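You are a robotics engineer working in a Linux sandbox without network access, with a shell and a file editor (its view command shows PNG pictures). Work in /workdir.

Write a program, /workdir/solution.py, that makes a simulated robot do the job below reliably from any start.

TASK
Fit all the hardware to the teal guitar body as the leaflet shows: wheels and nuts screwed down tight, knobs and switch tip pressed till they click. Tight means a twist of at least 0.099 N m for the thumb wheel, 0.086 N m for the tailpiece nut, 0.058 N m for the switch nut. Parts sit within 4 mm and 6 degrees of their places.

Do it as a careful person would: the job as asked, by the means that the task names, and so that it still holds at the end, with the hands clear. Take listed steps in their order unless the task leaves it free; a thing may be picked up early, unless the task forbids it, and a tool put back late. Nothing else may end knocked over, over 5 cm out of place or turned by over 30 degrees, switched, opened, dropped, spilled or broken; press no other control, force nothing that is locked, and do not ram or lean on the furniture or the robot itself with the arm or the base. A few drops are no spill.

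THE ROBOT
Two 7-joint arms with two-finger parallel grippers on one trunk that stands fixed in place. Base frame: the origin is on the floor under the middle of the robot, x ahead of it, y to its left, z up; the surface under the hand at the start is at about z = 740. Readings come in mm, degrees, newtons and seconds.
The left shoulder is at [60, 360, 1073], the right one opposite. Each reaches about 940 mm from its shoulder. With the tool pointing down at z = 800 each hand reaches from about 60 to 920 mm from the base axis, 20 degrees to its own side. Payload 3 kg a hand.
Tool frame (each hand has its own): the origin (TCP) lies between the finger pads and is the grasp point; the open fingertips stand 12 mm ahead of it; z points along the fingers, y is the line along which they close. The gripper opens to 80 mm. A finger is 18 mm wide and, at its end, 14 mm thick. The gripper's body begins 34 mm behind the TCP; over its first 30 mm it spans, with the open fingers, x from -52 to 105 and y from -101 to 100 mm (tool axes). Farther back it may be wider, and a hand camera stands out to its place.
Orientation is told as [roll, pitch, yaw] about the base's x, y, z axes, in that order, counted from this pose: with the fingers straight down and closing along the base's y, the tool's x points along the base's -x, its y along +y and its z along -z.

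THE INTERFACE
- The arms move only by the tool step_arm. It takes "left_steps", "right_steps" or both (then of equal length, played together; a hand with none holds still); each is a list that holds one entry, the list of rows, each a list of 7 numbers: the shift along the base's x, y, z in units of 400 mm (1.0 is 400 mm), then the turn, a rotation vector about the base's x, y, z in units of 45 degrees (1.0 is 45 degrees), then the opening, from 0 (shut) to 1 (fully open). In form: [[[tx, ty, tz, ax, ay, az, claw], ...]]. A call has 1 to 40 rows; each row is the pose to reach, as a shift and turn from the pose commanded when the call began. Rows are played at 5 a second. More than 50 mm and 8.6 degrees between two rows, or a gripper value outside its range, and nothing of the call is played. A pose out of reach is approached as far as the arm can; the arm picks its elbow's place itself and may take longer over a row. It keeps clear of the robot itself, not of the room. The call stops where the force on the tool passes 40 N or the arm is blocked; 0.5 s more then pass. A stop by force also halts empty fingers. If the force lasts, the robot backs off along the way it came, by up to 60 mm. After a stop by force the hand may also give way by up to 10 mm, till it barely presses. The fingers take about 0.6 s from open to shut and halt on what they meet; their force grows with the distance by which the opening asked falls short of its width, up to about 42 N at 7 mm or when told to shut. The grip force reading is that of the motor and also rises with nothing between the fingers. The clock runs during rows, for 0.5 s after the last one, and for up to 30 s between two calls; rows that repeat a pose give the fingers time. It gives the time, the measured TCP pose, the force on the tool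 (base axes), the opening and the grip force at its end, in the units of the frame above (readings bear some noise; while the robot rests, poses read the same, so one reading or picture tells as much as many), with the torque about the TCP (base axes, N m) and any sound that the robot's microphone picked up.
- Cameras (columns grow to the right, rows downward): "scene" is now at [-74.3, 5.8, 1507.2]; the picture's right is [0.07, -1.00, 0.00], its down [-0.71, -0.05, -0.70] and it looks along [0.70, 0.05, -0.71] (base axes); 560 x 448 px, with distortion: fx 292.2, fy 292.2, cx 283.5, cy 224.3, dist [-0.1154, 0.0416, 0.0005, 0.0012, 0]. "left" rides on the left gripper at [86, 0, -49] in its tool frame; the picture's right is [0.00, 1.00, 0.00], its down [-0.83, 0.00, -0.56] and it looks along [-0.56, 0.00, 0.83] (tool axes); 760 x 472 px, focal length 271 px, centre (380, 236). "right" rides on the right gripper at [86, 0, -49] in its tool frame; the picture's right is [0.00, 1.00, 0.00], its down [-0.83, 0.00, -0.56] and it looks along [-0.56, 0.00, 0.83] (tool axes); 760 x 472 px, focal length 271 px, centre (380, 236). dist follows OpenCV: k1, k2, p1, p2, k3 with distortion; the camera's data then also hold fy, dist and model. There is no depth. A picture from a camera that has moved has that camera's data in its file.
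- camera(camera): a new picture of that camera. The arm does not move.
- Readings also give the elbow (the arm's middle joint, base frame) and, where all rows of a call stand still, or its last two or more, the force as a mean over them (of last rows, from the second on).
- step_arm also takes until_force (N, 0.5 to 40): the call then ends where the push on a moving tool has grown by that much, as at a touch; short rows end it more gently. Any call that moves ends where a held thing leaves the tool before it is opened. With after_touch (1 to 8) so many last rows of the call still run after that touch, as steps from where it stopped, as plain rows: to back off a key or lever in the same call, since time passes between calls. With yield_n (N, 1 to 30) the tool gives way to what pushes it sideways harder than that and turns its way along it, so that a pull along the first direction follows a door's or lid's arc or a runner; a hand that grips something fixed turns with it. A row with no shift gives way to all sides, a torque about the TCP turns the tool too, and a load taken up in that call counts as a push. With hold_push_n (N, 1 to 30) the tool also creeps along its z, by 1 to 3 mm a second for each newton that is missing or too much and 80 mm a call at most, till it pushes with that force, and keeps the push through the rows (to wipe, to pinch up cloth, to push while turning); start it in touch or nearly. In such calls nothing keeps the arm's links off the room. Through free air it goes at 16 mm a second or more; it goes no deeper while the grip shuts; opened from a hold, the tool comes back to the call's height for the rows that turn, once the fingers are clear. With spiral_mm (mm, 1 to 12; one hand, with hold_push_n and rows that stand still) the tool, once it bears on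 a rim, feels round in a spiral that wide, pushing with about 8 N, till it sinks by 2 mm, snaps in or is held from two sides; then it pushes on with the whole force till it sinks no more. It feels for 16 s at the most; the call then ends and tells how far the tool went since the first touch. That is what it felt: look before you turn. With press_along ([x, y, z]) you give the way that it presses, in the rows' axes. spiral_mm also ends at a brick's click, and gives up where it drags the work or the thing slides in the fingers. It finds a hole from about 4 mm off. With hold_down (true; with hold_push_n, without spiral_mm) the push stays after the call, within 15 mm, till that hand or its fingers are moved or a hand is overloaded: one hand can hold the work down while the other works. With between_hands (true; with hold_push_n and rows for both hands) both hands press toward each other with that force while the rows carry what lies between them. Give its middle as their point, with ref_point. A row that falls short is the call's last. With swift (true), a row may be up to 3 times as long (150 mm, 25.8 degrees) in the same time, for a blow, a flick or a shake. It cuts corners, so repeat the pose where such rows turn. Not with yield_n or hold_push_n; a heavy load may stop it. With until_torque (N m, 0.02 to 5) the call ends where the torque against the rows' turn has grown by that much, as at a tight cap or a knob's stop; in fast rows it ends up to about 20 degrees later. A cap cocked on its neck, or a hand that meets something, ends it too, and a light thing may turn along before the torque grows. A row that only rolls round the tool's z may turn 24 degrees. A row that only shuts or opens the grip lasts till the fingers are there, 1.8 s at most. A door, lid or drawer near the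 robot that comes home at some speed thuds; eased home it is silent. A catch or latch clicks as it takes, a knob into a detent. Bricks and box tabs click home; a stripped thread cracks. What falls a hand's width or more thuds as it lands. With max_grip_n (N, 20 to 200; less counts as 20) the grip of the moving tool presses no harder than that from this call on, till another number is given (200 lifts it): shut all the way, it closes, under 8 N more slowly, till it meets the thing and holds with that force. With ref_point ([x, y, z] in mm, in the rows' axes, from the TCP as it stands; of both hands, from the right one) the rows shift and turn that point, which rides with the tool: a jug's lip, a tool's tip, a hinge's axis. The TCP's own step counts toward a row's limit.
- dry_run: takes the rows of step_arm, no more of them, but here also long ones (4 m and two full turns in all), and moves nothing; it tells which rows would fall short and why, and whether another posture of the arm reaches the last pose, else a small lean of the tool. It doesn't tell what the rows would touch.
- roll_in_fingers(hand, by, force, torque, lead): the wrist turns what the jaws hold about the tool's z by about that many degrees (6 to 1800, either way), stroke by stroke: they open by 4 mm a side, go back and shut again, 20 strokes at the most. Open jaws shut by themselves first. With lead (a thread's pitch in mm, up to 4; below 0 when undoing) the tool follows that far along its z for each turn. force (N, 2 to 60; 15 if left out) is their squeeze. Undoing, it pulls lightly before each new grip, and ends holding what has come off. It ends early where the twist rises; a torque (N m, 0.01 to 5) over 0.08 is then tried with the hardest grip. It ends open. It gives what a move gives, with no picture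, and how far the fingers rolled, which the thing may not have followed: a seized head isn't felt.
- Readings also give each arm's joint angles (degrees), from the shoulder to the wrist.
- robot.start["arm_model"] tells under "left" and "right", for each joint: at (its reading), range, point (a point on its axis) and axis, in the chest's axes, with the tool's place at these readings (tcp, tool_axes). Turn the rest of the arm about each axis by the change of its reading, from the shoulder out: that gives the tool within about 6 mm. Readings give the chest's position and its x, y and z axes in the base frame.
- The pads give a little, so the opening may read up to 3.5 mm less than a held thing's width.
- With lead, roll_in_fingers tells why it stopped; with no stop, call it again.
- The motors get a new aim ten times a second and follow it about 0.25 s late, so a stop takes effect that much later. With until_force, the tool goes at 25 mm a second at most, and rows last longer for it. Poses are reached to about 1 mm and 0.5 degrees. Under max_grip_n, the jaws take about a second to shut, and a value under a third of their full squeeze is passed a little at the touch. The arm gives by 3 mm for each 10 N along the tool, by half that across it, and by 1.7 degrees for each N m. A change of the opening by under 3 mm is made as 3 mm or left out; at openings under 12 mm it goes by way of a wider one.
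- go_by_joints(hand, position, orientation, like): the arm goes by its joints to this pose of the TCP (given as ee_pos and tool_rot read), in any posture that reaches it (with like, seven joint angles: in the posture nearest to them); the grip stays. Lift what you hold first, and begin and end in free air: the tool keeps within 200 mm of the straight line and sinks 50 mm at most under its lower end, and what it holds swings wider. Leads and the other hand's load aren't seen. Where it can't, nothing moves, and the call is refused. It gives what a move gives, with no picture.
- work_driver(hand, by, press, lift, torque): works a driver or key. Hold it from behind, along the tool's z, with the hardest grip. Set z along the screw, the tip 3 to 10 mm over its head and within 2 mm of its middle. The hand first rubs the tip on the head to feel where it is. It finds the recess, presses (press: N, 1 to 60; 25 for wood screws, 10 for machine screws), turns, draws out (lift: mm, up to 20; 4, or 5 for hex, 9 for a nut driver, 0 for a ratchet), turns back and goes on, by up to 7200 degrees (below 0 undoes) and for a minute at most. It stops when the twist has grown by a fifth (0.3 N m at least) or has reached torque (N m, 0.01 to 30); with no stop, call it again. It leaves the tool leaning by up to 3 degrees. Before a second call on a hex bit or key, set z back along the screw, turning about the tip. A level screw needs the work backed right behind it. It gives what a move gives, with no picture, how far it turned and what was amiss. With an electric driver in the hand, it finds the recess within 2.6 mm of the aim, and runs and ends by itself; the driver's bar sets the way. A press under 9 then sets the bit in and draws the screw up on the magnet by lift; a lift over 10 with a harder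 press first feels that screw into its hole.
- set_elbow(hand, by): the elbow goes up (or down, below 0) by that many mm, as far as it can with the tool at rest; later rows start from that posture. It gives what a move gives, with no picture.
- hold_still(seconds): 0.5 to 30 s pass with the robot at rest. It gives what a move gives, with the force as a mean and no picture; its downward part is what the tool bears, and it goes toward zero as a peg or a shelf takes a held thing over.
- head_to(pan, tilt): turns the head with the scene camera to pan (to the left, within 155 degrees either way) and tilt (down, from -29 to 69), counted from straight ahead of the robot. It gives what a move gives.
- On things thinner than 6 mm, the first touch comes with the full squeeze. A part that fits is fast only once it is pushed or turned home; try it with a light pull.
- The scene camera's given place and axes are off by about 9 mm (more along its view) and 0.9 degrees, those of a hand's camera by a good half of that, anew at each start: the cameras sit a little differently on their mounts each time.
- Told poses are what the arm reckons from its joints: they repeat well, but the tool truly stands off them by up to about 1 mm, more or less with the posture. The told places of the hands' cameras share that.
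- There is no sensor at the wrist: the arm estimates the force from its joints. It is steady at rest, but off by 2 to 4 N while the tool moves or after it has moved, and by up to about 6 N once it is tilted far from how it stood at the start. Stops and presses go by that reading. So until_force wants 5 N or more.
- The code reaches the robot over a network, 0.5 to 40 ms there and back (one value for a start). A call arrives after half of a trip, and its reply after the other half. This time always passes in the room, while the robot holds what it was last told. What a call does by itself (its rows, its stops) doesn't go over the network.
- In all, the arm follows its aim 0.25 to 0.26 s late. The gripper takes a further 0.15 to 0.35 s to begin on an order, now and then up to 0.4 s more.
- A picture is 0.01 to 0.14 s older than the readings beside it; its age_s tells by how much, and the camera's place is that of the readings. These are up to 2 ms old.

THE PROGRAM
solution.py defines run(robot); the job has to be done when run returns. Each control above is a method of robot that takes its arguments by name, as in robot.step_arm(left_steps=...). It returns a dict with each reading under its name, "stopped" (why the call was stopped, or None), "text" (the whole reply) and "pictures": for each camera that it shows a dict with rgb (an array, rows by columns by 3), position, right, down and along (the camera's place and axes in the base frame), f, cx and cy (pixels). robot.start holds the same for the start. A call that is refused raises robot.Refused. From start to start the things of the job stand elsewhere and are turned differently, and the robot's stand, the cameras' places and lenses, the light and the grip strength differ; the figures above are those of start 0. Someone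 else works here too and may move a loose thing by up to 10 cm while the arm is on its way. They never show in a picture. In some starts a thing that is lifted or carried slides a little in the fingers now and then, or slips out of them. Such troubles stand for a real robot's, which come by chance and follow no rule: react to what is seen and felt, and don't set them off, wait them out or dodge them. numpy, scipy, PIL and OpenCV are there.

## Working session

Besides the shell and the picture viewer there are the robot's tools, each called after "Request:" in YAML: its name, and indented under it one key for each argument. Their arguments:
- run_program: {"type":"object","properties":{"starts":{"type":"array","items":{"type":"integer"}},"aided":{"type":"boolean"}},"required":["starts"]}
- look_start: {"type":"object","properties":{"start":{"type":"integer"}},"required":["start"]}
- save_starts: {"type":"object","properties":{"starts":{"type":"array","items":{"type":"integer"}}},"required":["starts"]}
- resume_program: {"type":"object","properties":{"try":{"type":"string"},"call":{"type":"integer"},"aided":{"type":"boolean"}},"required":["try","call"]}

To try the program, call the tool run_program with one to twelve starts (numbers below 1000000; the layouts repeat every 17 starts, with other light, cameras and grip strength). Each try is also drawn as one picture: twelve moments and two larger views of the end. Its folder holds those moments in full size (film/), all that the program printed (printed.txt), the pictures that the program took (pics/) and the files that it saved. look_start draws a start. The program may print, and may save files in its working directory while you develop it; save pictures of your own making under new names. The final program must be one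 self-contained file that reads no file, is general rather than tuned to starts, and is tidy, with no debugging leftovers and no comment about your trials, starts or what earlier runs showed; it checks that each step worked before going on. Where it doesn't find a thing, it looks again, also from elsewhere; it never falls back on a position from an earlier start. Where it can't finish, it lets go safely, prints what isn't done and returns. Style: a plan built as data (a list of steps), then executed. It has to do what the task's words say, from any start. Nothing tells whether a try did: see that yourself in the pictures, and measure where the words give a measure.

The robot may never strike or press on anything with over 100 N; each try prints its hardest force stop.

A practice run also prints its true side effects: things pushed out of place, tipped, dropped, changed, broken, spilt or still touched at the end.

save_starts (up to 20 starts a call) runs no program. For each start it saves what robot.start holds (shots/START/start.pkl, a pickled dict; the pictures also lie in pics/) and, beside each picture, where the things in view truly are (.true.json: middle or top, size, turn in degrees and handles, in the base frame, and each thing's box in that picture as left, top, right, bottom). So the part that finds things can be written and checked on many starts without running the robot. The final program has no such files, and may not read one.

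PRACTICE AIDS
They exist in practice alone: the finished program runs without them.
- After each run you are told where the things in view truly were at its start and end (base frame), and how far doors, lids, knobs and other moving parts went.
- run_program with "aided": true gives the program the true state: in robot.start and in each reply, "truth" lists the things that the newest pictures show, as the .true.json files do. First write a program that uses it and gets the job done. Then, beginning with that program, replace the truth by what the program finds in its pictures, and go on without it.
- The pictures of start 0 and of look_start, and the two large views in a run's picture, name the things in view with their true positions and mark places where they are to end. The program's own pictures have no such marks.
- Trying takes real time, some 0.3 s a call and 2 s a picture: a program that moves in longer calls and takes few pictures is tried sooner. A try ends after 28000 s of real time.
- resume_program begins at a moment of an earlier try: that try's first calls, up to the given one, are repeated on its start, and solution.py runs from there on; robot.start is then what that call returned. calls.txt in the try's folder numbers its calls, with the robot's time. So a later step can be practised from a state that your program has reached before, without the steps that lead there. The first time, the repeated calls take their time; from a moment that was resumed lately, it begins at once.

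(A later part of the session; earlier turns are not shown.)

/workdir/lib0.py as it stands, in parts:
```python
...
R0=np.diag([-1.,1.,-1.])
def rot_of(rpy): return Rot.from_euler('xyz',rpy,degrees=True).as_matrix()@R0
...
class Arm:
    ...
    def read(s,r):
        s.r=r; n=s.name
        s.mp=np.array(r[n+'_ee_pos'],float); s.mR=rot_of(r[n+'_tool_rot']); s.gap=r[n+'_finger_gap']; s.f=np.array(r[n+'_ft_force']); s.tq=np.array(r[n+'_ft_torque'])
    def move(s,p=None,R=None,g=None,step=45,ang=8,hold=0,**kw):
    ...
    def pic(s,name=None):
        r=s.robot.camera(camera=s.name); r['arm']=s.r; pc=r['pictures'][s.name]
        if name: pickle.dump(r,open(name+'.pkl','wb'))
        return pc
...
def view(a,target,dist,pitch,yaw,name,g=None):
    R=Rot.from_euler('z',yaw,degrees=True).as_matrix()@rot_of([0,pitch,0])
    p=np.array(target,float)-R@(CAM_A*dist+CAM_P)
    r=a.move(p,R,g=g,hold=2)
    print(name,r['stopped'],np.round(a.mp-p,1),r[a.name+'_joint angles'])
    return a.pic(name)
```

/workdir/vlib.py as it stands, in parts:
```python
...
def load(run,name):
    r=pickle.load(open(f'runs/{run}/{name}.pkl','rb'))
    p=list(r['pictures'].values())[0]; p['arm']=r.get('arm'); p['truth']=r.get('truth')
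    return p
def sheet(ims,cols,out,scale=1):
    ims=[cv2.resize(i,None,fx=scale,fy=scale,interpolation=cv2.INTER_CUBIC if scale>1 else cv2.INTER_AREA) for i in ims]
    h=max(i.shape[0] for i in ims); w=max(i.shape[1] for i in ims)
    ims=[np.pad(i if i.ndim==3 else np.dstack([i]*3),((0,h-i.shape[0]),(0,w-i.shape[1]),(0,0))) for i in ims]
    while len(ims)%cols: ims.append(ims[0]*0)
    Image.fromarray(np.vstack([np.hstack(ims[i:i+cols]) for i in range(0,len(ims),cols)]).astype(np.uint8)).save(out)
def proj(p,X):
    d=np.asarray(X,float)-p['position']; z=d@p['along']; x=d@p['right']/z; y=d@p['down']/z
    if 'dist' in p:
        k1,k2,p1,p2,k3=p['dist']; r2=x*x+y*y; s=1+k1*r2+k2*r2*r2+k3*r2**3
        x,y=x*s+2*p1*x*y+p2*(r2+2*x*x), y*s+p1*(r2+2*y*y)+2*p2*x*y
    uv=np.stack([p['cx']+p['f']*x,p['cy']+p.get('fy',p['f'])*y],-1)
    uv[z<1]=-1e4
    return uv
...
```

View /workdir/v/a.png

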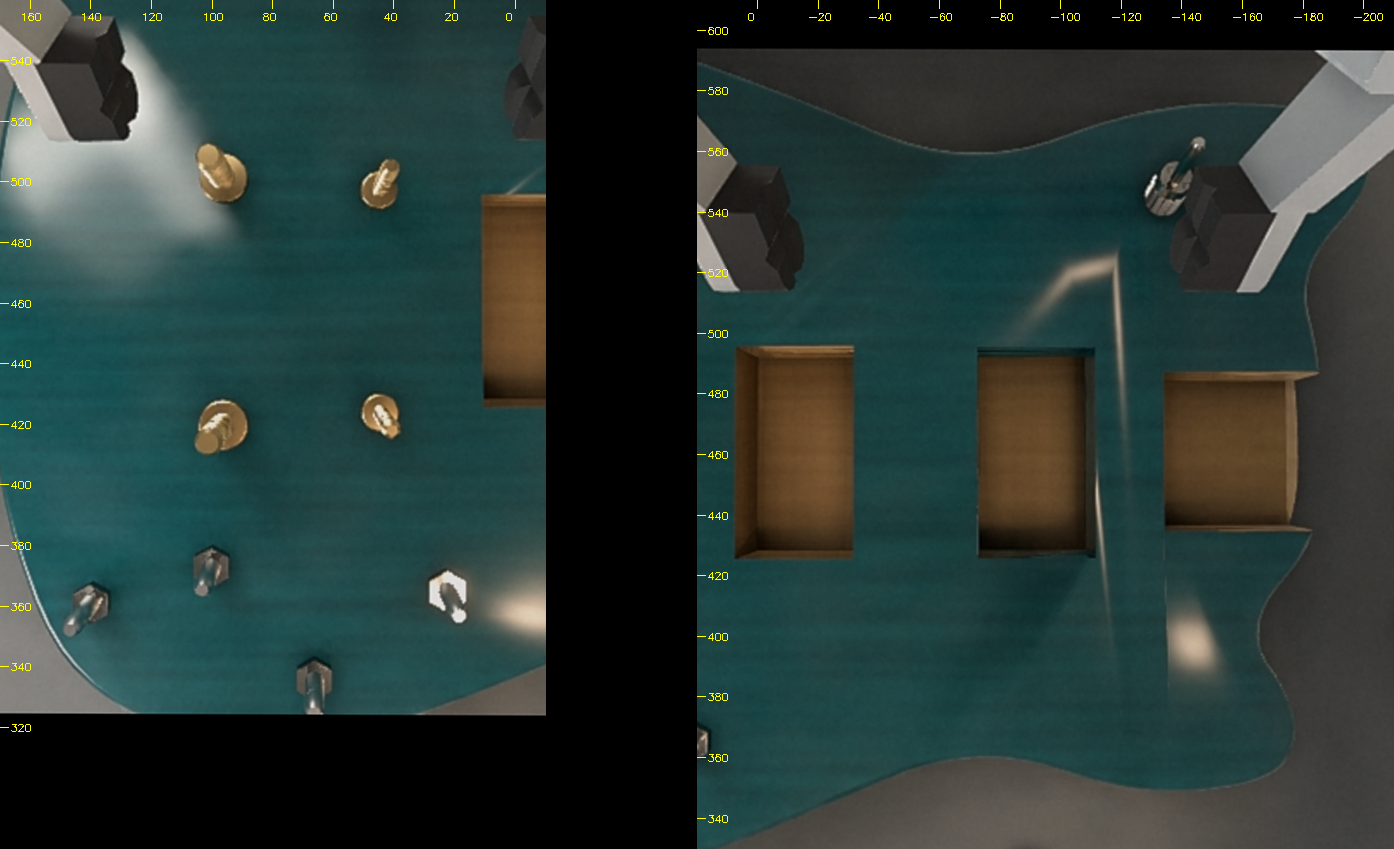

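```bash
cd /workdir; cat > geo.py <<'E'
# offline geometry fitting
from vlib import *
from scipy.spatial.transform import Rotation as Rot
from scipy.optimize import least_squares
from scipy.ndimage import gaussian_filter1d
def calibrated(p,c,d=None):
    """c: shift (camera axes) + rotvec deg (camera axes) + f scale; d: base-frame perturbation"""
    A=np.array([p['right'],p['down'],p['along']]).T
    q=dict(p); q['position']=p['position']+A@c[:3]
    B=A@Rot.from_rotvec(c[3:6],degrees=True).as_matrix()
    if len(c)>6: q['f']=p['f']*(1+c[6]/100)
    if d is not None:
        q['position']=q['position']+d[:3]; B=Rot.from_rotvec(d[3:6],degrees=True).as_matrix()@B
    q['right'],q['down'],q['along']=B.T
    return q
def circle(x,y,z,r,n):
    a=np.arange(n)*2*np.pi/n; return np.c_[x+r*np.cos(a),y+r*np.sin(a),a*0+z],np.c_[-np.sin(a),np.cos(a),a*0]
def seg(a,b,n,m=0.1):
    a=np.array(a,float);b=np.array(b,float); t=np.linspace(m,1-m,n)[:,None]; d=(b-a)/np.linalg.norm(b-a)
    return a+(b-a)*t,np.tile(d,(n,1))
def poly(pts,n):
    return cat([seg(pts[i],pts[(i+1)%len(pts)],n) for i in range(len(pts))])
def rect(x,y,z,w,h,n): return poly([(x-w/2,y-h/2,z),(x+w/2,y-h/2,z),(x+w/2,y+h/2,z),(x-w/2,y+h/2,z)],n)
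def sides(x,y,r,z0,z1,eye,n):
    d=np.array([eye[0]-x,eye[1]-y]); D=np.linalg.norm(d); a=np.arctan2(d[1],d[0]); b=np.arccos(min(1,r/D))
    return cat([seg((x+r*np.cos(a+s*b),y+r*np.sin(a+s*b),z0),(x+r*np.cos(a+s*b),y+r*np.sin(a+s*b),z1),n) for s in (1,-1)])
def cat(l): return np.vstack([a[0] for a in l]),np.vstack([a[1] for a in l])
def hidden(P,eye,cyls):
    h=np.zeros(len(P),bool); d=eye-P
    for x,y,r,z0,z1 in cyls:
        t0=np.clip((z0-P[:,2])/d[:,2],0,1); t1=np.clip((z1-0.2-P[:,2])/d[:,2],0,1)
        o=P[:,:2]-[x,y]; t=np.clip(-(o*d[:,:2]).sum(1)/((d[:,:2]**2).sum(1)+1e-9),t0,t1)
        h|=(t1>t0)&(np.linalg.norm(o+t[:,None]*d[:,:2],axis=1)<r-0.2)
    return h
def fingers(uv):
    return (uv[:,1]>325)&(np.abs(uv[:,0]-380)>95)&(np.abs(uv[:,0]-380)<200+(uv[:,1]-325))
def search(im,uv,n,rng):
    s=np.arange(-rng-2,rng+2.01,0.25); t=np.c_[-n[:,1],n[:,0]]; prof=0
    for o in (-1,0,1):
        q=(uv[:,None]+s[None,:,None]*n[:,None]+o*t[:,None]).astype(np.float32)
        prof=prof+cv2.remap(im,q[...,0],q[...,1],cv2.INTER_LINEAR)/3
    g=np.linalg.norm(gaussian_filter1d(prof,2.5,axis=1,order=1),axis=2)*4
    pk=(g[:,1:-1]>=g[:,2:])&(g[:,1:-1]>g[:,:-2]); ss=s[1:-1]
    sc=np.where(pk&(np.abs(ss)<=rng),np.sqrt(g[:,1:-1])*np.exp(-0.5*(ss/rng)**2),0); k=sc.argmax(1); i=np.arange(len(uv))
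    a,b,c=g[i,k],g[i,k+1],g[i,k+2]
    return ss[k]+0.25*np.clip(0.5*(a-c)/(a-2*b+c-1e-9),-1,1),np.where(sc[i,k]>0,b,0)
def fit(params,sig,views,model,ranges,thr=4,mask=fingers,per_view=(0.4,0.06),verbose=True,D=None):
    """model(prm,k,cam)->P,T,vis ; params dict incl c0..c6"""
    names=[k for k in params if sig.get(k,10)>0]; x0={k:params[k] for k in names}; nv=len(views)
    if D is None: D=np.zeros((nv,6))
    ims=[v['rgb'].astype(np.float32) for v in views]
    def ev(prm,k,d):
        cam=calibrated(views[k],np.array([prm[f'c{i}'] for i in range(7)]),d)
        P,T,vis=model(prm,k,cam); uv=proj(cam,P); return uv,proj(cam,P+0.01*T)-uv,vis
    for rng in ranges:
        N=len(names)+6*nv; H=np.zeros((N,N)); b=np.zeros(N); allr=[]; out=[]
        for k in range(nv):
            uv,t,vis=ev(params,k,D[k]); n=np.c_[-t[:,1],t[:,0]]; ln=np.linalg.norm(n,axis=1); n/=ln[:,None]+1e-12
            ok=vis&(uv[:,0]>6)&(uv[:,0]<754)&(uv[:,1]>6)&(uv[:,1]<466)&~mask(uv)&(ln>0.003)
            if ok.sum()<3: out.append((uv[ok],uv[ok],uv[ok][:,0])); continue
            r,g=search(ims[k],uv[ok],n[ok],rng)
            w=(g>thr)*np.minimum(g/12,1)/(1+(r/(0.25*rng+0.15))**2)/0.7**2
            J=np.zeros((ok.sum(),N))
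            for j,nm in enumerate(names):
                q=dict(params); q[nm]+=0.01; J[:,j]=((ev(q,k,D[k])[0]-uv)[ok]*n[ok]).sum(1)/0.01
            for j in range(6):
                d=D[k].copy(); d[j]+=0.01; J[:,len(names)+6*k+j]=((ev(params,k,d)[0]-uv)[ok]*n[ok]).sum(1)/0.01
            H+=J.T@(J*w[:,None]); b+=J.T@(w*r); allr.append(r[g>thr]); out.append((uv[ok],uv[ok]+n[ok]*r[:,None],g))
        pr=np.r_[[1/sig.get(k,10)**2 for k in names],np.tile([per_view[0]**-2]*3+[per_view[1]**-2]*3,nv)]
        cur=np.r_[[params[k]-x0[k] for k in names],D.ravel()]
        dx=np.linalg.solve(H+np.diag(pr),b-pr*cur)
        for j,k in enumerate(names): params[k]+=dx[j]
        D+=dx[len(names):].reshape(nv,6); allr=np.concatenate(allr)
        if verbose: print('rng',rng,'n',len(allr),'med',np.median(np.abs(allr)).round(3))
    sd=np.sqrt(np.diag(np.linalg.inv(H+np.diag(pr))))
    if verbose: print('  '.join(f'{k}={params[k]:.2f}({sd[j]:.2f})' for j,k in enumerate(names)))
    return params,D,out
def draw(v,o,box,s):
    im=cv2.resize(v['rgb'],None,fx=s,fy=s,interpolation=cv2.INTER_CUBIC)
    for a in o[0]: cv2.circle(im,tuple(np.round((a+0.5)*s-0.5).astype(int)),1,(255,0,0),-1)
    return im[box[1]*s:box[3]*s,box[0]*s:box[2]*s]
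E
cat > fitg.py <<'E'
from geo import *
V=[load('005_start2',f'g{k}') for k in range(19)]
obs={0:[(365,201),(404,202),(403,272),(364,272)],1:[(363,200),(404,201),(402,260),(366,260)],4:[(217,180),(284,180),(284,301),(217,301)],5:[(191,173),(267,173),(293,276),(233,277)],
10:[(137,103),(211,181),(128,239),(46,185)],12:[(455,179),(523,178),(523,301),(455,301)],13:[(464,174),(545,174),(509,278),(447,278)]}
def res(x):
    C=np.array([[x[6]+a*x[9]/2,x[7]+b*x[10]/2,x[8]] for a,b in ((-1,-1),(-1,1),(1,1),(1,-1))])
    return np.concatenate([(proj(calibrated(V[k],x[:6]),C)-o).ravel() for k,o in obs.items()]+[x[:3]/5,x[3:6]/0.5])
s=least_squares(res,[0,0,0,0,0,0,460,-12,783,72,40]); print(s.x.round(2),np.abs(s.fun).max())
x=s.x
prm={f'c{i}':x[i] for i in range(6)}; prm['c6']=0
prm.update(gx=x[6],gy=x[7],gyaw=-90,top=x[8],cw=x[10],cl=x[9],nx=80,ny=0,px=-55,ps=37,pf=6,pfz=1.5,pr=2.5,pz=27,sx=-107,ss=41,sf=8,sfz=1.5,sr=4,sz=25,
  k0x=-33,k0y=-98,k1x=-77,k1y=-127,k2x=-111,k2y=-89,k3x=-151,k3y=-101,kh=6.5,khz=2,kr=3,kz=16,wx=124,wy=87,wr=6,wz=11,lr=1.6,lz=27,qx=123,qw=53)
def model(q,k,cam):
    R=Rot.from_euler('z',q['gyaw'],degrees=True).as_matrix(); o=np.array([q['gx'],q['gy'],q['top']]); eye=R.T@(cam['position']-o)
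    L=[rect(0,0,0,q['cw'],q['cl'],14),rect(q['nx'],q['ny'],0,q['cw'],q['cl'],14)]; C=[]
    L+=[seg((q['qx'],-25,0),(q['qx'],25,0),14)]+[seg((q['qx'],s*q['qw']/2,0),(q['qx']+35,s*q['qw']/2,0),10) for s in (1,-1)]
    for a in 'ps':
        for s in (1,-1):
            x,y=q[a+'x'],s*q[a+'s']
            L+=[circle(x,y,q[a+'fz'],q[a+'f'],20),sides(x,y,q[a+'r'],3,20,eye,6),circle(x,y,q[a+'z'],q[a+'r'],10)]; C+=[(x,y,q[a+'r'],0,q[a+'z'])]
    for i in range(4):
        x,y=q[f'k{i}x'],q[f'k{i}y']
        L+=[poly([(x+q['kh']*np.cos(a),y+q['kh']*np.sin(a),q['khz']) for a in np.radians(np.arange(6)*60+90)],3),sides(x,y,q['kr'],4,13,eye,5),circle(x,y,q['kz'],q['kr'],12)]; C+=[(x,y,q['kr'],0,q['kz'])]
    x,y=q['wx'],q['wy']
    L+=[circle(x,y,q['wz'],q['wr'],20),sides(x,y,q['wr'],1,9,eye,5),sides(x,y,q['lr'],13,24,eye,6),circle(x,y,q['lz'],q['lr'],8),circle(x,y,0,q['wr'],20)]; C+=[(x,y,q['lr'],0,q['lz']),(x,y,q['wr'],0,q['wz'])]
    P,T=cat(L); return P@R.T+o,T@R.T,~hidden(P,eye,C)
sig={k:0 for k in prm}; sig.update({k:3 for k in 'c0 c1 c2 gx gy gyaw top cw cl nx ny qx qw'.split()}); sig.update(c3=.5,c4=.5,c5=.5)
prm,D,out=fit(prm,sig,V,model,[5,4,3])
sig.update({k:3 for k in prm if k[0] in 'pskwl'}); sig['c6']=0.5
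prm,D,out=fit(prm,sig,V,model,[5,4,4,3,3,2,2,1.5,1.5,1.2],D=D)
print(D.round(2))
pickle.dump((prm,D),open('gfit.pkl','wb'))
sheet([draw(V[9],out[9],(260,150,560,400),3),draw(V[5],out[5],(260,10,560,330),3),draw(V[18],out[18],(340,180,420,270),3),draw(V[16],out[16],(360,180,440,270),3)],4,'v/a.png')
Image.fromarray(np.hstack([draw(V[9],out[9],(260,150,530,410),3),np.vstack([draw(V[18],out[18],(345,185,405,265),5)[:390],draw(V[16],out[16],(370,180,430,260),5)[:390]])])).save('v/a.png')
E
time python3 fitg.py
```

```text
[ 1.1700e+00 -2.3000e+00 -6.0000e-01 -4.0000e-01 -2.8000e-01 -1.0000e-02
  4.6006e+02 -1.0330e+01  7.8166e+02  7.1230e+01  3.9590e+01] 2.6784535418991595
rng 5 n 6752 med 1.194
rng 4 n 6721 med 0.767
rng 3 n 6618 med 0.608
c0=1.13(0.18)  c1=-2.56(0.22)  c2=-0.70(0.31)  c3=-0.52(0.02)  c4=-0.11(0.03)  c5=0.03(0.04)  gx=459.93(0.16)  gy=-9.94(0.17)  gyaw=-90.10(0.04)  top=781.66(0.34)  cw=39.92(0.04)  cl=71.81(0.05)  nx=81.88(0.04)  ny=-0.09(0.03)  qx=124.97(0.05)  qw=54.14(0.06)
rng 5 n 6780 med 0.667
rng 4 n 6834 med 0.476
rng 4 n 6890 med 0.407
rng 3 n 6875 med 0.36
rng 3 n 6890 med 0.318
rng 2 n 6800 med 0.279
rng 2 n 6790 med 0.259
rng 1.5 n 6628 med 0.238
rng 1.5 n 6608 med 0.226
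rng 1.2 n 6344 med 0.208
c0=1.01(0.19)  c1=-3.59(0.23)  c2=-0.38(0.35)  c3=-0.83(0.03)  c4=0.02(0.03)  c5=0.06(0.04)  c6=0.16(0.09)  gx=459.75(0.16)  gy=-9.61(0.17)  gyaw=-89.94(0.04)  top=781.34(0.34)  cw=39.92(0.05)  cl=71.85(0.08)  nx=81.83(0.08)  ny=-0.11(0.04)  px=-55.21(0.06)  ps=36.98(0.04)  pf=6.09(0.03)  pfz=2.64(0.06)  pr=2.67(0.02)  pz=25.82(0.08)  sx=-107.20(0.10)  ss=41.01(0.05)  sf=8.05(0.03)  sfz=2.65(0.08)  sr=4.11(0.02)  sz=23.74(0.09)  k0x=-33.13(0.05)  k0y=-96.04(0.09)  k1x=-77.07(0.08)  k1y=-124.98(0.11)  k2x=-111.09(0.11)  k2y=-88.03(0.09)  k3x=-151.11(0.14)  k3y=-100.04(0.10)  kh=6.61(0.02)  khz=2.54(0.07)  kr=1.88(0.01)  kz=15.05(0.07)  wx=125.21(0.12)  wy=86.07(0.10)  wr=5.83(0.03)  wz=10.80(0.09)  lr=1.61(0.04)  lz=27.23(0.11)  qx=124.81(0.12)  qw=54.07(0.08)
[[-0.09  0.04 -0.02 -0.02 -0.01  0.03]
 [-0.07  0.14  0.    0.01  0.01  0.05]
 [-0.13  0.16  0.27  0.01  0.   -0.04]
 [ 0.07 -0.06  0.26 -0.03 -0.03  0.01]
 [ 0.23 -0.24  0.02 -0.    0.03  0.01]
 [-0.12 -0.16 -0.02 -0.04  0.04  0.04]
 [ 0.27 -0.23 -0.26  0.04  0.03 -0.  ]
 [-0.03  0.1   0.11  0.03 -0.    0.03]
 [ 0.   -0.05  0.03 -0.02 -0.02 -0.  ]
 [-0.06  0.26  0.06 -0.02  0.    0.04]
 [ 0.14  0.06 -0.01  0.02  0.04  0.03]
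 [ 0.15  0.05  0.22 -0.01 -0.04  0.06]
 [ 0.08 -0.05 -0.1  -0.05  0.04 -0.01]
 [-0.1   0.17 -0.26  0.    0.01  0.01]
 [-0.08  0.07  0.05  0.01  0.01 -0.01]
 [-0.38  0.06 -0.34 -0.04  0.01 -0.03]
 [ 0.22 -0.15 -0.18 -0.01 -0.01 -0.08]
 [-0.05 -0.21 -0.12  0.03  0.02 -0.05]
 [-0.06  0.04  0.29  0.    0.02 -0.04]]
real	0m51.238s
user	1m14.558s
sys	0m0.397s
```

View /workdir/v/a.png

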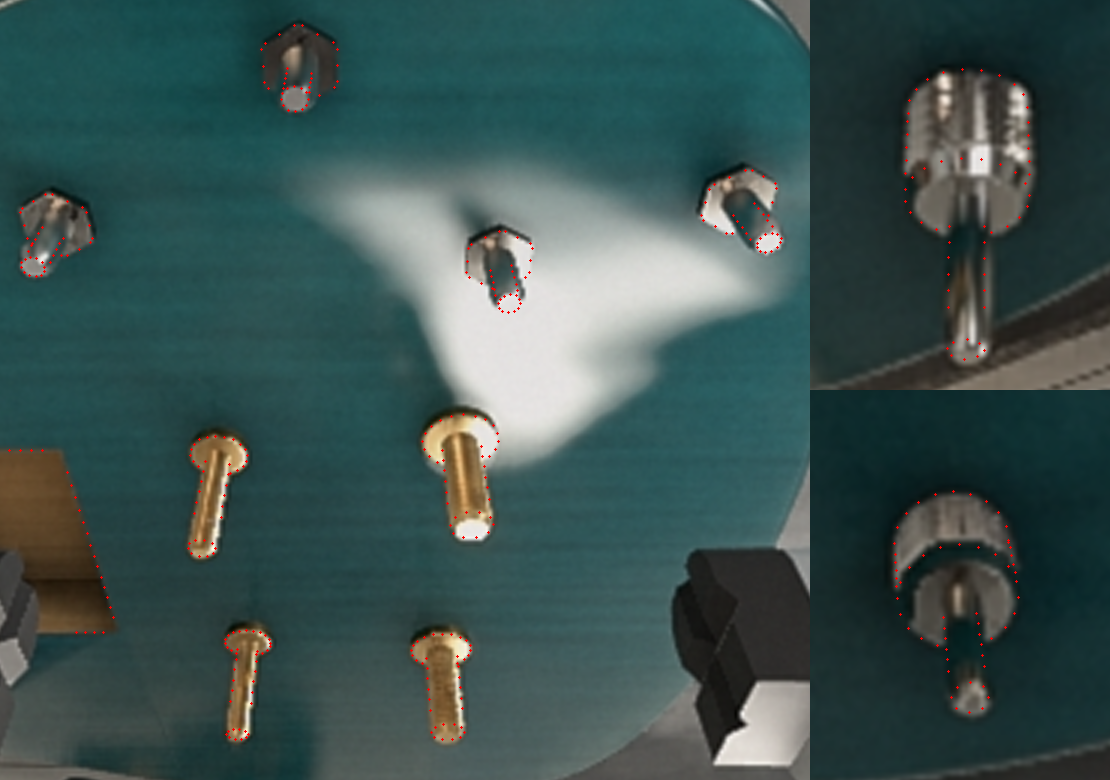

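```bash
cd /workdir
cat > ex3.py <<'E'
def run(robot):
    L=Arm(robot,'left'); Rr=Arm(robot,'right')
    L.move([450,450,1100])
    Rr.move([400,-400,900])
    for g in (1,0.75,0.5,0.3,0.15,0.0):
        Rr.move(g=g,hold=5); print(g,Rr.gap,Rr.r['right_finger_force']); Rr.pic(f'f{int(g*100)}')
    Rr.move([430,0,1000],rot_of([70,0,0]),g=0.4)
    print(Rr.r['text'])
    view(L,[430,10,1000],130,-10,-90,'o0')
    view(L,[430,10,1000],130,-10,-60,'o1')
    Rr.move(R=rot_of([70,0,0])@Rot.from_euler('z',-90,degrees=True).as_matrix())
    view(L,[430,10,1000],130,-10,-90,'o2')
    Rr.move(R=rot_of([70,0,0])@Rot.from_euler('z',-45,degrees=True).as_matrix())
    view(L,[430,10,1000],130,-10,-90,'o3')
E
cat lib0.py ex3.py > solution.py
```

```text
(no output)
```

Request:
run_program:
  starts: [2]

```text
start 2: the program ran to its end; ended at 33 s after 25 calls; force stops 0; side effects: none; picture: runs/006_start2/film.png
truly, at the start (base frame, mm): guitar body middle [459.0, -15.0, 775.0], turned -90.0 degrees; gold pickup middle [410.0, 268.0, 755.0], turned 178.0 degrees; pickup ring middle [497.0, 422.0, 744.0], turned -26.0 degrees; black pickup middle [352.0, 410.0, 755.0], turned 42.0 degrees; pickup ring middle [635.0, 397.0, 744.0], turned -161.0 degrees; guitar bridge middle [739.0, 208.0, 747.0], turned -18.0 degrees; tailpiece middle [589.0, 280.0, 746.0], turned 129.0 degrees; switch ring middle [383.0, -282.0, 759.0], turned -66.0 degrees; thumb wheel middle [279.0, -95.0, 744.0], turned -26.0 degrees; tailpiece nut middle [519.0, -340.0, 745.0], turned -180.0 degrees; thumb wheel middle [577.0, -327.0, 744.0], turned 6.0 degrees; tailpiece nut middle [389.0, -339.0, 745.0], turned -11.0 degrees; cream knob middle [447.0, -462.0, 748.0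], turned 131.0 degrees; cream knob middle [450.0, -273.0, 748.0], turned -87.0 degrees; black knob middle [470.0, -337.0, 748.0], turned 56.0 degrees; black knob middle [456.0, -391.0, 748.0], turned -22.0 degrees
truly, at the end (base frame, mm): guitar body middle [459.0, -15.0, 775.0], turned -90.0 degrees; gold pickup middle [410.0, 268.0, 755.0], turned 178.0 degrees; pickup ring middle [497.0, 422.0, 744.0], turned -26.0 degrees; black pickup middle [352.0, 410.0, 755.0], turned 42.0 degrees; pickup ring middle [635.0, 397.0, 744.0], turned -161.0 degrees; guitar bridge middle [739.0, 208.0, 747.0], turned -18.0 degrees; tailpiece middle [589.0, 280.0, 746.0], turned 129.0 degrees; switch ring middle [383.0, -282.0, 759.0], turned -66.0 degrees; thumb wheel middle [279.0, -95.0, 744.0], turned -26.0 degrees; tailpiece nut middle [519.0, -340.0, 745.0], turned -180.0 degrees; thumb wheel middle [577.0, -327.0, 744.0], turned 6.0 degrees; tailpiece nut middle [389.0, -339.0, 745.0], turned -11.0 degrees; cream knob middle [447.0, -462.0, 748.0], turned 131.0 degrees; cream knob middle [450.0, -273.0, 748.0], turned -87.0 degrees; black knob middle [470.0, -337.0, 748.0], turned 56.0 degrees; black knob middle [456.0, -391.0, 748.0], turned -22.0 degrees
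1 80.1 0.1
0.75 60.1 0.0
0.5 40.0 0.1
0.3 23.9 0.1
0.15 12.0 0.1
0.0 0.0 35.1
t: 19.8
left_ee_pos: [449.9, 449.8, 1099.8]
left_tool_rot: [0.0, 0.0, 0.0]
left_ft_force: [-0.1, -1.2, 1.1]
left_ft_torque: [0.02, 0.01, -0.07]
left_finger_gap: 80.1
left_finger_force: 0.1
left_joint angles: [4.9, -28.4, -16.0, 141.7, -8.3, 65.9, -5.9]
left_elbow: [-18.2, 388.9, 1389.0]
right_ee_pos: [429.0, -0.2, 1000.4]
right_tool_rot: [69.9, 0.2, 0.2]
right_ft_force: [-1.8, -0.6, 3.0]
right_ft_torque: [-0.14, -0.14, -0.18]
right_finger_gap: 32.0
right_finger_force: 0.1
right_joint angles: [39.2, -2.4, -8.1, 145.2, 102.0, 55.4, -50.9]
right_elbow: [120.0, -325.9, 1392.0]
right joints allow a turn about the tool's z of: [170.0, -150.0]
chest position: [-0.1, -0.2, 1072.9]
chest axes: [[1.0, 0.0, 0.0001], [0.0, 1.0, 0.0001], [-0.0001, -0.0001, 1.0]]
head pan, tilt: [0.1, 53.3]
o0 None [ 0.9 -0.1  3.1] [43.9, -9.1, -2.4, 132.4, 10.2, 49.7, -54.7]
o1 None [-1.9 -1.4  3.4] [40.9, -10.5, 2.0, 134.8, 5.4, 45.4, -21.3]
o2 None [ 0.  -0.3 -0.1] [43.0, -8.5, -1.3, 132.0, 9.4, 50.4, -53.8]
o3 None [ 0.  -0.3 -0.1] [43.0, -8.5, -1.3, 132.0, 9.4, 50.4, -53.8]
```

```bash
cd /workdir; python3 - <<'E'
from vlib import *
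a=[np.clip(255*(load('006_start2',n)['rgb']/255.)**0.6,0,255).astype(np.uint8)[290:472,200:560] for n in ('f100','f50','f15','f0')]
b=[np.clip(255*(load('006_start2',n)['rgb']/255.)**0.6,0,255).astype(np.uint8)[150:332,200:560] for n in ('o0','o1','o2','o3')]
sheet(a+b,2,'v/a.png',2)
E
```

```text
(no output)
```

View /workdir/v/a.png

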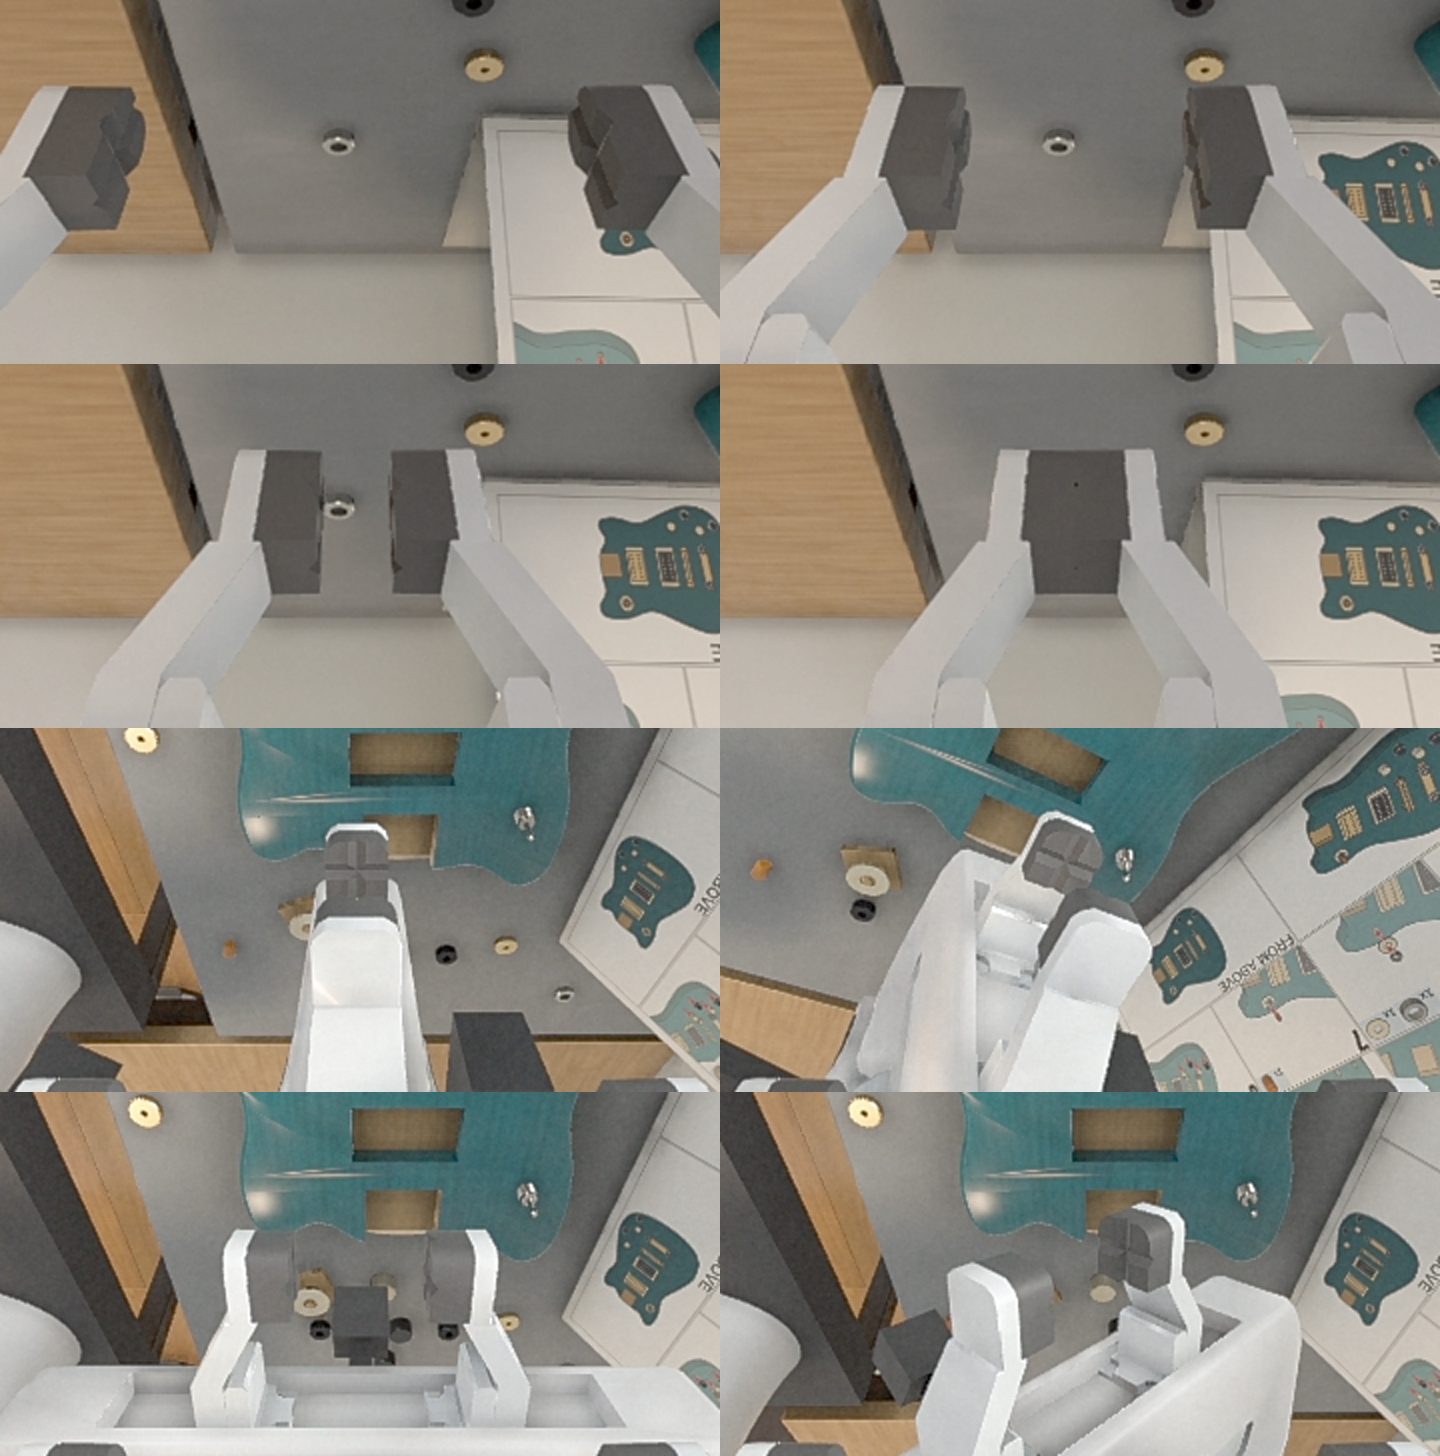

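```bash
cd /workdir; cat >> lib0.py <<'E'
def show(a,tag,r=None):
    r=r or a.r; n=a.name
    extra=[l for l in r['text'].split('\n') if not l.startswith(('left_','right_','chest','head','t:','left joints','right joints'))]
    print(tag,'t',r['t'],a.mp,r[n+'_tool_rot'],'F',a.f,'T',a.tq,'gap',a.gap,r[n+'_finger_force'],'|',' / '.join(extra),flush=True)
def sync(a,r):
    a.read(r); a.p=a.mp.copy(); a.R=a.mR.copy(); a.g=min(1,max(0,a.gap/80))
def G(x,y): return np.array([459.75+y,-9.6-x])
E
cat > ex4.py <<'E'
def run(robot):
    L=Arm(robot,'left'); A=Arm(robot,'right')
    L.move([450,450,1100],R0)
    A.move([600,-380,800],R0,g=0.5)
    A.move([600,-380,760]); show(A,'pre')
    A.move([600,-380,740],step=1,until_force=6); show(A,'table')
    A.move([600,-380,800]); show(A,'up')
    A.move([577,-327,790]); A.pic('a0')
    A.move([577,-327,752],hold=1); show(A,'down'); A.pic('a1')
    A.move(g=0,hold=5); show(A,'grip'); A.pic('a2')
    A.move([577,-327,850]); show(A,'lift'); A.pic('a3')
    p=G(-55,-37)
    A.move([*p,850]); A.move([*p,826],hold=2); show(A,'hover'); A.pic('a4')
    A.move([*p,790],step=1.5,until_force=6); show(A,'touch'); A.pic('a5')
    A.move(hold=3); show(A,'still')
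    for i in range(4):
        r=robot.roll_in_fingers(hand='right',by=720,lead=1.0,torque=0.12); sync(A,r); show(A,'roll'); A.pic(f'r{i}')
    print(r['text'],r.keys())
    A.move(A.p+[0,0,50],g=0.5); A.pic('e')
E
cat lib0.py ex4.py > solution.py
```

```text
(no output)
```

Request:
run_program:
  starts: [2]
  aided: true

```text
start 2: the program ran to its end; ended at 201 s after 29 calls; force stops 0; side effects: none; picture: runs/007_start2/film.png
truly, at the start (base frame, mm): guitar body middle [459.0, -15.0, 775.0], turned -90.0 degrees; gold pickup middle [410.0, 268.0, 755.0], turned 178.0 degrees; pickup ring middle [497.0, 422.0, 744.0], turned -26.0 degrees; black pickup middle [352.0, 410.0, 755.0], turned 42.0 degrees; pickup ring middle [635.0, 397.0, 744.0], turned -161.0 degrees; guitar bridge middle [739.0, 208.0, 747.0], turned -18.0 degrees; tailpiece middle [589.0, 280.0, 746.0], turned 129.0 degrees; switch ring middle [383.0, -282.0, 759.0], turned -66.0 degrees; thumb wheel middle [279.0, -95.0, 744.0], turned -26.0 degrees; tailpiece nut middle [519.0, -340.0, 745.0], turned -180.0 degrees; thumb wheel middle [577.0, -327.0, 744.0], turned 6.0 degrees; tailpiece nut middle [389.0, -339.0, 745.0], turned -11.0 degrees; cream knob middle [447.0, -462.0, 748.0], turned 131.0 degrees; cream knob middle [450.0, -273.0, 748.0], turned -87.0 degrees; black knob middle [470.0, -337.0, 748.0], turned 56.0 degrees; black knob middle [456.0, -391.0, 748.0], turned -22.0 degrees
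truly, at the end (base frame, mm): guitar body middle [458.0, -15.0, 775.0], turned -90.0 degrees; gold pickup middle [410.0, 268.0, 755.0], turned 178.0 degrees; pickup ring middle [497.0, 422.0, 744.0], turned -26.0 degrees; black pickup middle [352.0, 410.0, 755.0], turned 42.0 degrees; pickup ring middle [635.0, 397.0, 744.0], turned -161.0 degrees; guitar bridge middle [739.0, 208.0, 747.0], turned -18.0 degrees; tailpiece middle [589.0, 280.0, 746.0], turned 129.0 degrees; switch ring middle [383.0, -282.0, 759.0], turned -66.0 degrees; thumb wheel middle [279.0, -95.0, 744.0], turned -26.0 degrees; tailpiece nut middle [519.0, -340.0, 745.0], turned -180.0 degrees; thumb wheel middle [422.0, 44.0, 794.0], turned -83.0 degrees; tailpiece nut middle [389.0, -339.0, 745.0], turned -11.0 degrees; cream knob middle [447.0, -462.0, 748.0], turned 131.0 degrees; cream knob middle [450.0, -273.0, 748.0], turned -87.0 degrees; black knob middle [470.0, -337.0, 748.0], turned 56.0 degrees; black knob middle [456.0, -391.0, 748.0], turned -22.0 degrees
[ 0.02 -0.03  0.14] gap 20.8 44.6 | 
lift t 13.4 [ 576.5 -327.5  849.6] [0.0, 0.1, 0.1] F [-0.1 -0.6 -1.1] T [-0.01  0.07 -0.11] gap 20.8 44.8 | 
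hover t 16.9 [422.4  45.5 825.6] [0.0, 0.0, 0.1] F [-0.3 -1.5  0.8] T [ 0.14 -0.08  0.11] gap 20.8 45.3 | 
touch t 18.8 [422.9  45.6 820.5] [0.0, 0.0, 0.1] F [ 0.3 -2.1  0.5] T [0.22 0.08 0.08] gap 20.8 44.7 | stopped in row 6 (right hand): the force on the tool changed by as much as was asked; the commanded pose now lies on the row's line, as far along as the tool got
still t 20.1 [422.9  45.6 820.5] [0.0, 0.0, 0.1] F [ 0.1 -2.4  0.5] T [0.23 0.05 0.06] gap 20.8 45.0 | 
roll t 41.3 [422.4  46.  818.4] [0.2, 0.1, 89.8] F [-0.2 -2.   2.1] T [0.2  0.1  0.02] gap 4.4 18.9 | fingers rolled: 90.0 / strokes: 2 / stopped: the grip shut on nothing
roll t 86.9 [422.4  43.7 818.4] [-0.7, 0.1, -90.4] F [-0.5 -0.3 -0.7] T [ 0.14 -0.01  0.08] gap 11.4 0.1 | fingers rolled: 720.0 / strokes: 5
roll t 145.7 [421.9  44.2 818. ] [-0.4, 0.7, -90.4] F [ 0.1 -2.2  1.3] T [ 0.25 -0.1   0.08] gap 11.4 0.0 | fingers rolled: 720.0 / strokes: 5
roll t 199.8 [422.   43.8 818.8] [-0.5, 0.9, -91.0] F [ 0.5 -0.9  0.2] T [0.07 0.03 0.13] gap 11.4 0.0 | fingers rolled: 720.0 / strokes: 5
t: 199.8
left_ee_pos: [450.0, 449.5, 1099.9]
left_tool_rot: [0.0, 0.0, 0.0]
left_ft_force: [0.5, -1.3, 1.3]
left_mean force: [0.34, -1.11, 1.19]
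left_ft_torque: [-0.01, 0.0, -0.07]
left_finger_gap: 80.1
left_finger_force: 0.1
left_joint angles: [4.8, -28.4, -15.9, 141.7, -8.2, 65.9, -5.9]
left_elbow: [-18.1, 389.0, 1389.0]
right_ee_pos: [422.0, 43.8, 818.8]
right_tool_rot: [-0.5, 0.9, -91.0]
right_ft_force: [0.5, -0.9, 0.2]
right_mean force: [0.18, -1.51, 0.39]
right_ft_torque: [0.07, 0.03, 0.13]
right_finger_gap: 11.4
right_finger_force: 0.0
right_joint angles: [79.6, 27.9, -29.6, 127.5, 29.0, 30.6, 118.6]
right_elbow: [138.1, -159.9, 1319.1]
chest position: [-0.0, -0.1, 1072.9]
chest axes: [[1.0, 0.0, 0.0], [0.0, 1.0, 0.0], [0.0, 0.0, 1.0]]
head pan, tilt: [0.1, 53.3]
fingers rolled: 720.0
strokes: 5 dict_keys(['stopped', 'text', 't', 'left_ee_pos', 'left_tool_rot', 'left_ft_force', 'left_mean force', 'left_ft_torque', 'left_finger_gap', 'left_finger_force', 'left_joint angles', 'left_elbow', 'right_ee_pos', 'right_tool_rot', 'right_ft_force', 'right_mean force', 'right_ft_torque', 'right_finger_gap', 'right_finger_force', 'right_joint angles', 'right_elbow', 'chest position', 'chest axes', 'head pan, tilt', 'fingers rolled', 'strokes', 'truth', 'pictures'])
```

```bash
cd /workdir; head -6 runs/007_start2/printed.txt | cut -c1-260; python3 - <<'E'
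from vlib import *
a=[load('007_start2',n)['rgb'][230:440,260:500] for n in ('a1','a2','a3','a4','a5','r0','r1','e')]
sheet(a,4,'v/a.png',1.6)
for n in ('a3','a4','a5','r0','r1','e'):
    print(n,[(t['centre'],t['yaw'],t['tilt']) for t in load('007_start2',n)['truth'] if t['name'] in('thumb wheel','guitar body')])
E
```

```text
pre t 4.4 [ 599.5 -380.3  760.8] [0.0, 0.0, 0.1] F [-1.7 -1.5  1.2] T [ 0.13 -0.14 -0.07] gap 40.0 0.1 | 
table t 7.2 [ 599.6 -380.2  752.2] [0.0, 0.0, 0.1] F [-1.  -0.2  1.8] T [0.05 0.06 0.  ] gap 40.0 0.1 | stopped in row 11 (right hand): the force on the tool changed by as much as was asked; the commanded pose now lies on the row's line, as far along as the to
up t 8.2 [ 600.2 -380.4  800. ] [0.0, 0.0, 0.1] F [-1.2 -0.8 -0.3] T [ 0.18 -0.15  0.  ] gap 40.0 0.1 | 
down t 10.1 [ 577.  -327.3  752.1] [0.0, 0.0, 0.1] F [-1.7 -1.1  3.6] T [0.04 0.01 0.17] gap 40.0 0.1 | 
grip t 12.2 [ 577.  -327.3  752.1] [0.0, 0.0, 0.1] F [-1.3 -1.2  0.8] T [ 0.02 -0.03  0.14] gap 20.8 44.6 | 
lift t 13.4 [ 576.5 -327.5  849.6] [0.0, 0.1, 0.1] F [-0.1 -0.6 -1.1] T [-0.01  0.07 -0.11] gap 20.8 44.8 | 
a3 [([459.0, -15.0, 775.0], -90.0, 0), ([279.0, -95.0, 744.0], -26.0, 0), ([577.0, -328.0, 841.0], 6.0, 1)]
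a4 [([459.0, -15.0, 775.0], -90.0, 0), ([279.0, -95.0, 744.0], -26.0, 0), ([423.0, 45.0, 818.0], 6.0, 1)]
a5 [([459.0, -15.0, 775.0], -90.0, 0), ([279.0, -95.0, 744.0], -26.0, 0), ([423.0, 45.0, 813.0], 6.0, 1)]
r0 [([459.0, -15.0, 775.0], -90.0, 0), ([279.0, -95.0, 744.0], -26.0, 0), ([423.0, 44.0, 794.0], -83.0, 0)]
r1 [([459.0, -15.0, 775.0], -90.0, 0), ([279.0, -95.0, 744.0], -26.0, 0), ([423.0, 44.0, 794.0], -83.0, 0)]
e [([458.0, -15.0, 775.0], -90.0, 0), ([279.0, -95.0, 744.0], -26.0, 0), ([422.0, 44.0, 794.0], -83.0, 0)]
```

View /workdir/v/a.png

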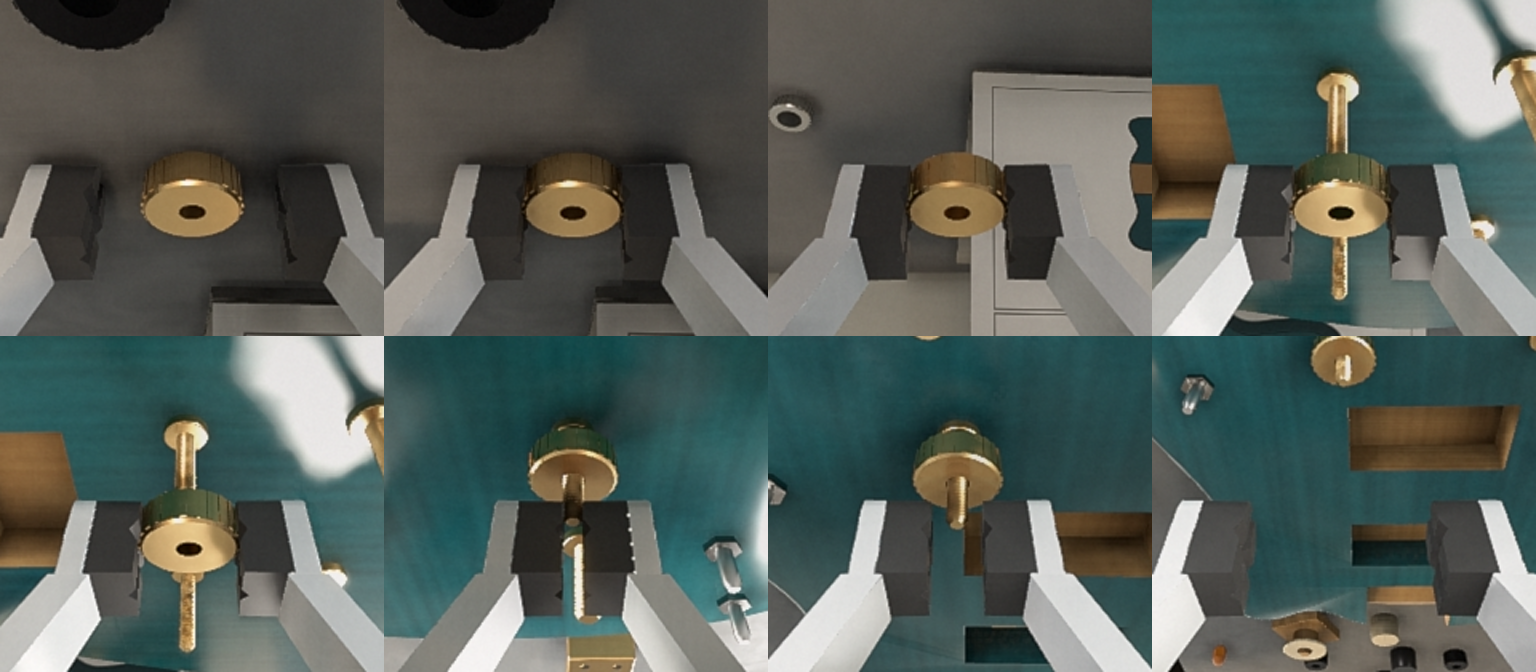

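```bash
cd /workdir; cut -c1-60 runs/007_start2/calls.txt | sed -n 12,22p; cat > ex4.py <<'E'
def tr(pc,r,names):
    print('   ',[(t['name'],t['centre'],t['yaw'],t['tilt']) for t in r['truth'] if t['name'] in names])
def run(robot):
    A=Arm(robot,'right'); A.g=0
    p=G(-55,-37)
    A.move([*p,822],hold=1); show(A,'hover')
    r=A.move(hold=10,hold_push_n=8,spiral_mm=3); show(A,'spiral'); A.p=A.mp.copy(); print([k for k in r if not k.startswith(('left','right'))])
    A.move([*A.p[:2],790],step=1.5,until_force=6); show(A,'touch'); A.pic('a5')
    for i in range(3):
        r=robot.roll_in_fingers(hand='right',by=720,lead=1.0,torque=0.15); sync(A,r); show(A,'roll'); tr(0,robot.camera(camera='right'),['thumb wheel'])
    A.move(A.p+[0,0,30],g=0.5); A.pic('e')
E
cat lib0.py ex4.py > solution.py
```

```text
12 13.4 s step_arm
13 13.4 s camera
14 15.8 s step_arm
15 16.9 s step_arm
16 16.9 s camera
17 18.8 s step_arm
18 18.8 s camera
19 20.1 s step_arm
20 41.3 s roll_in_fingers
21 41.3 s camera
22 86.9 s roll_in_fingers
```

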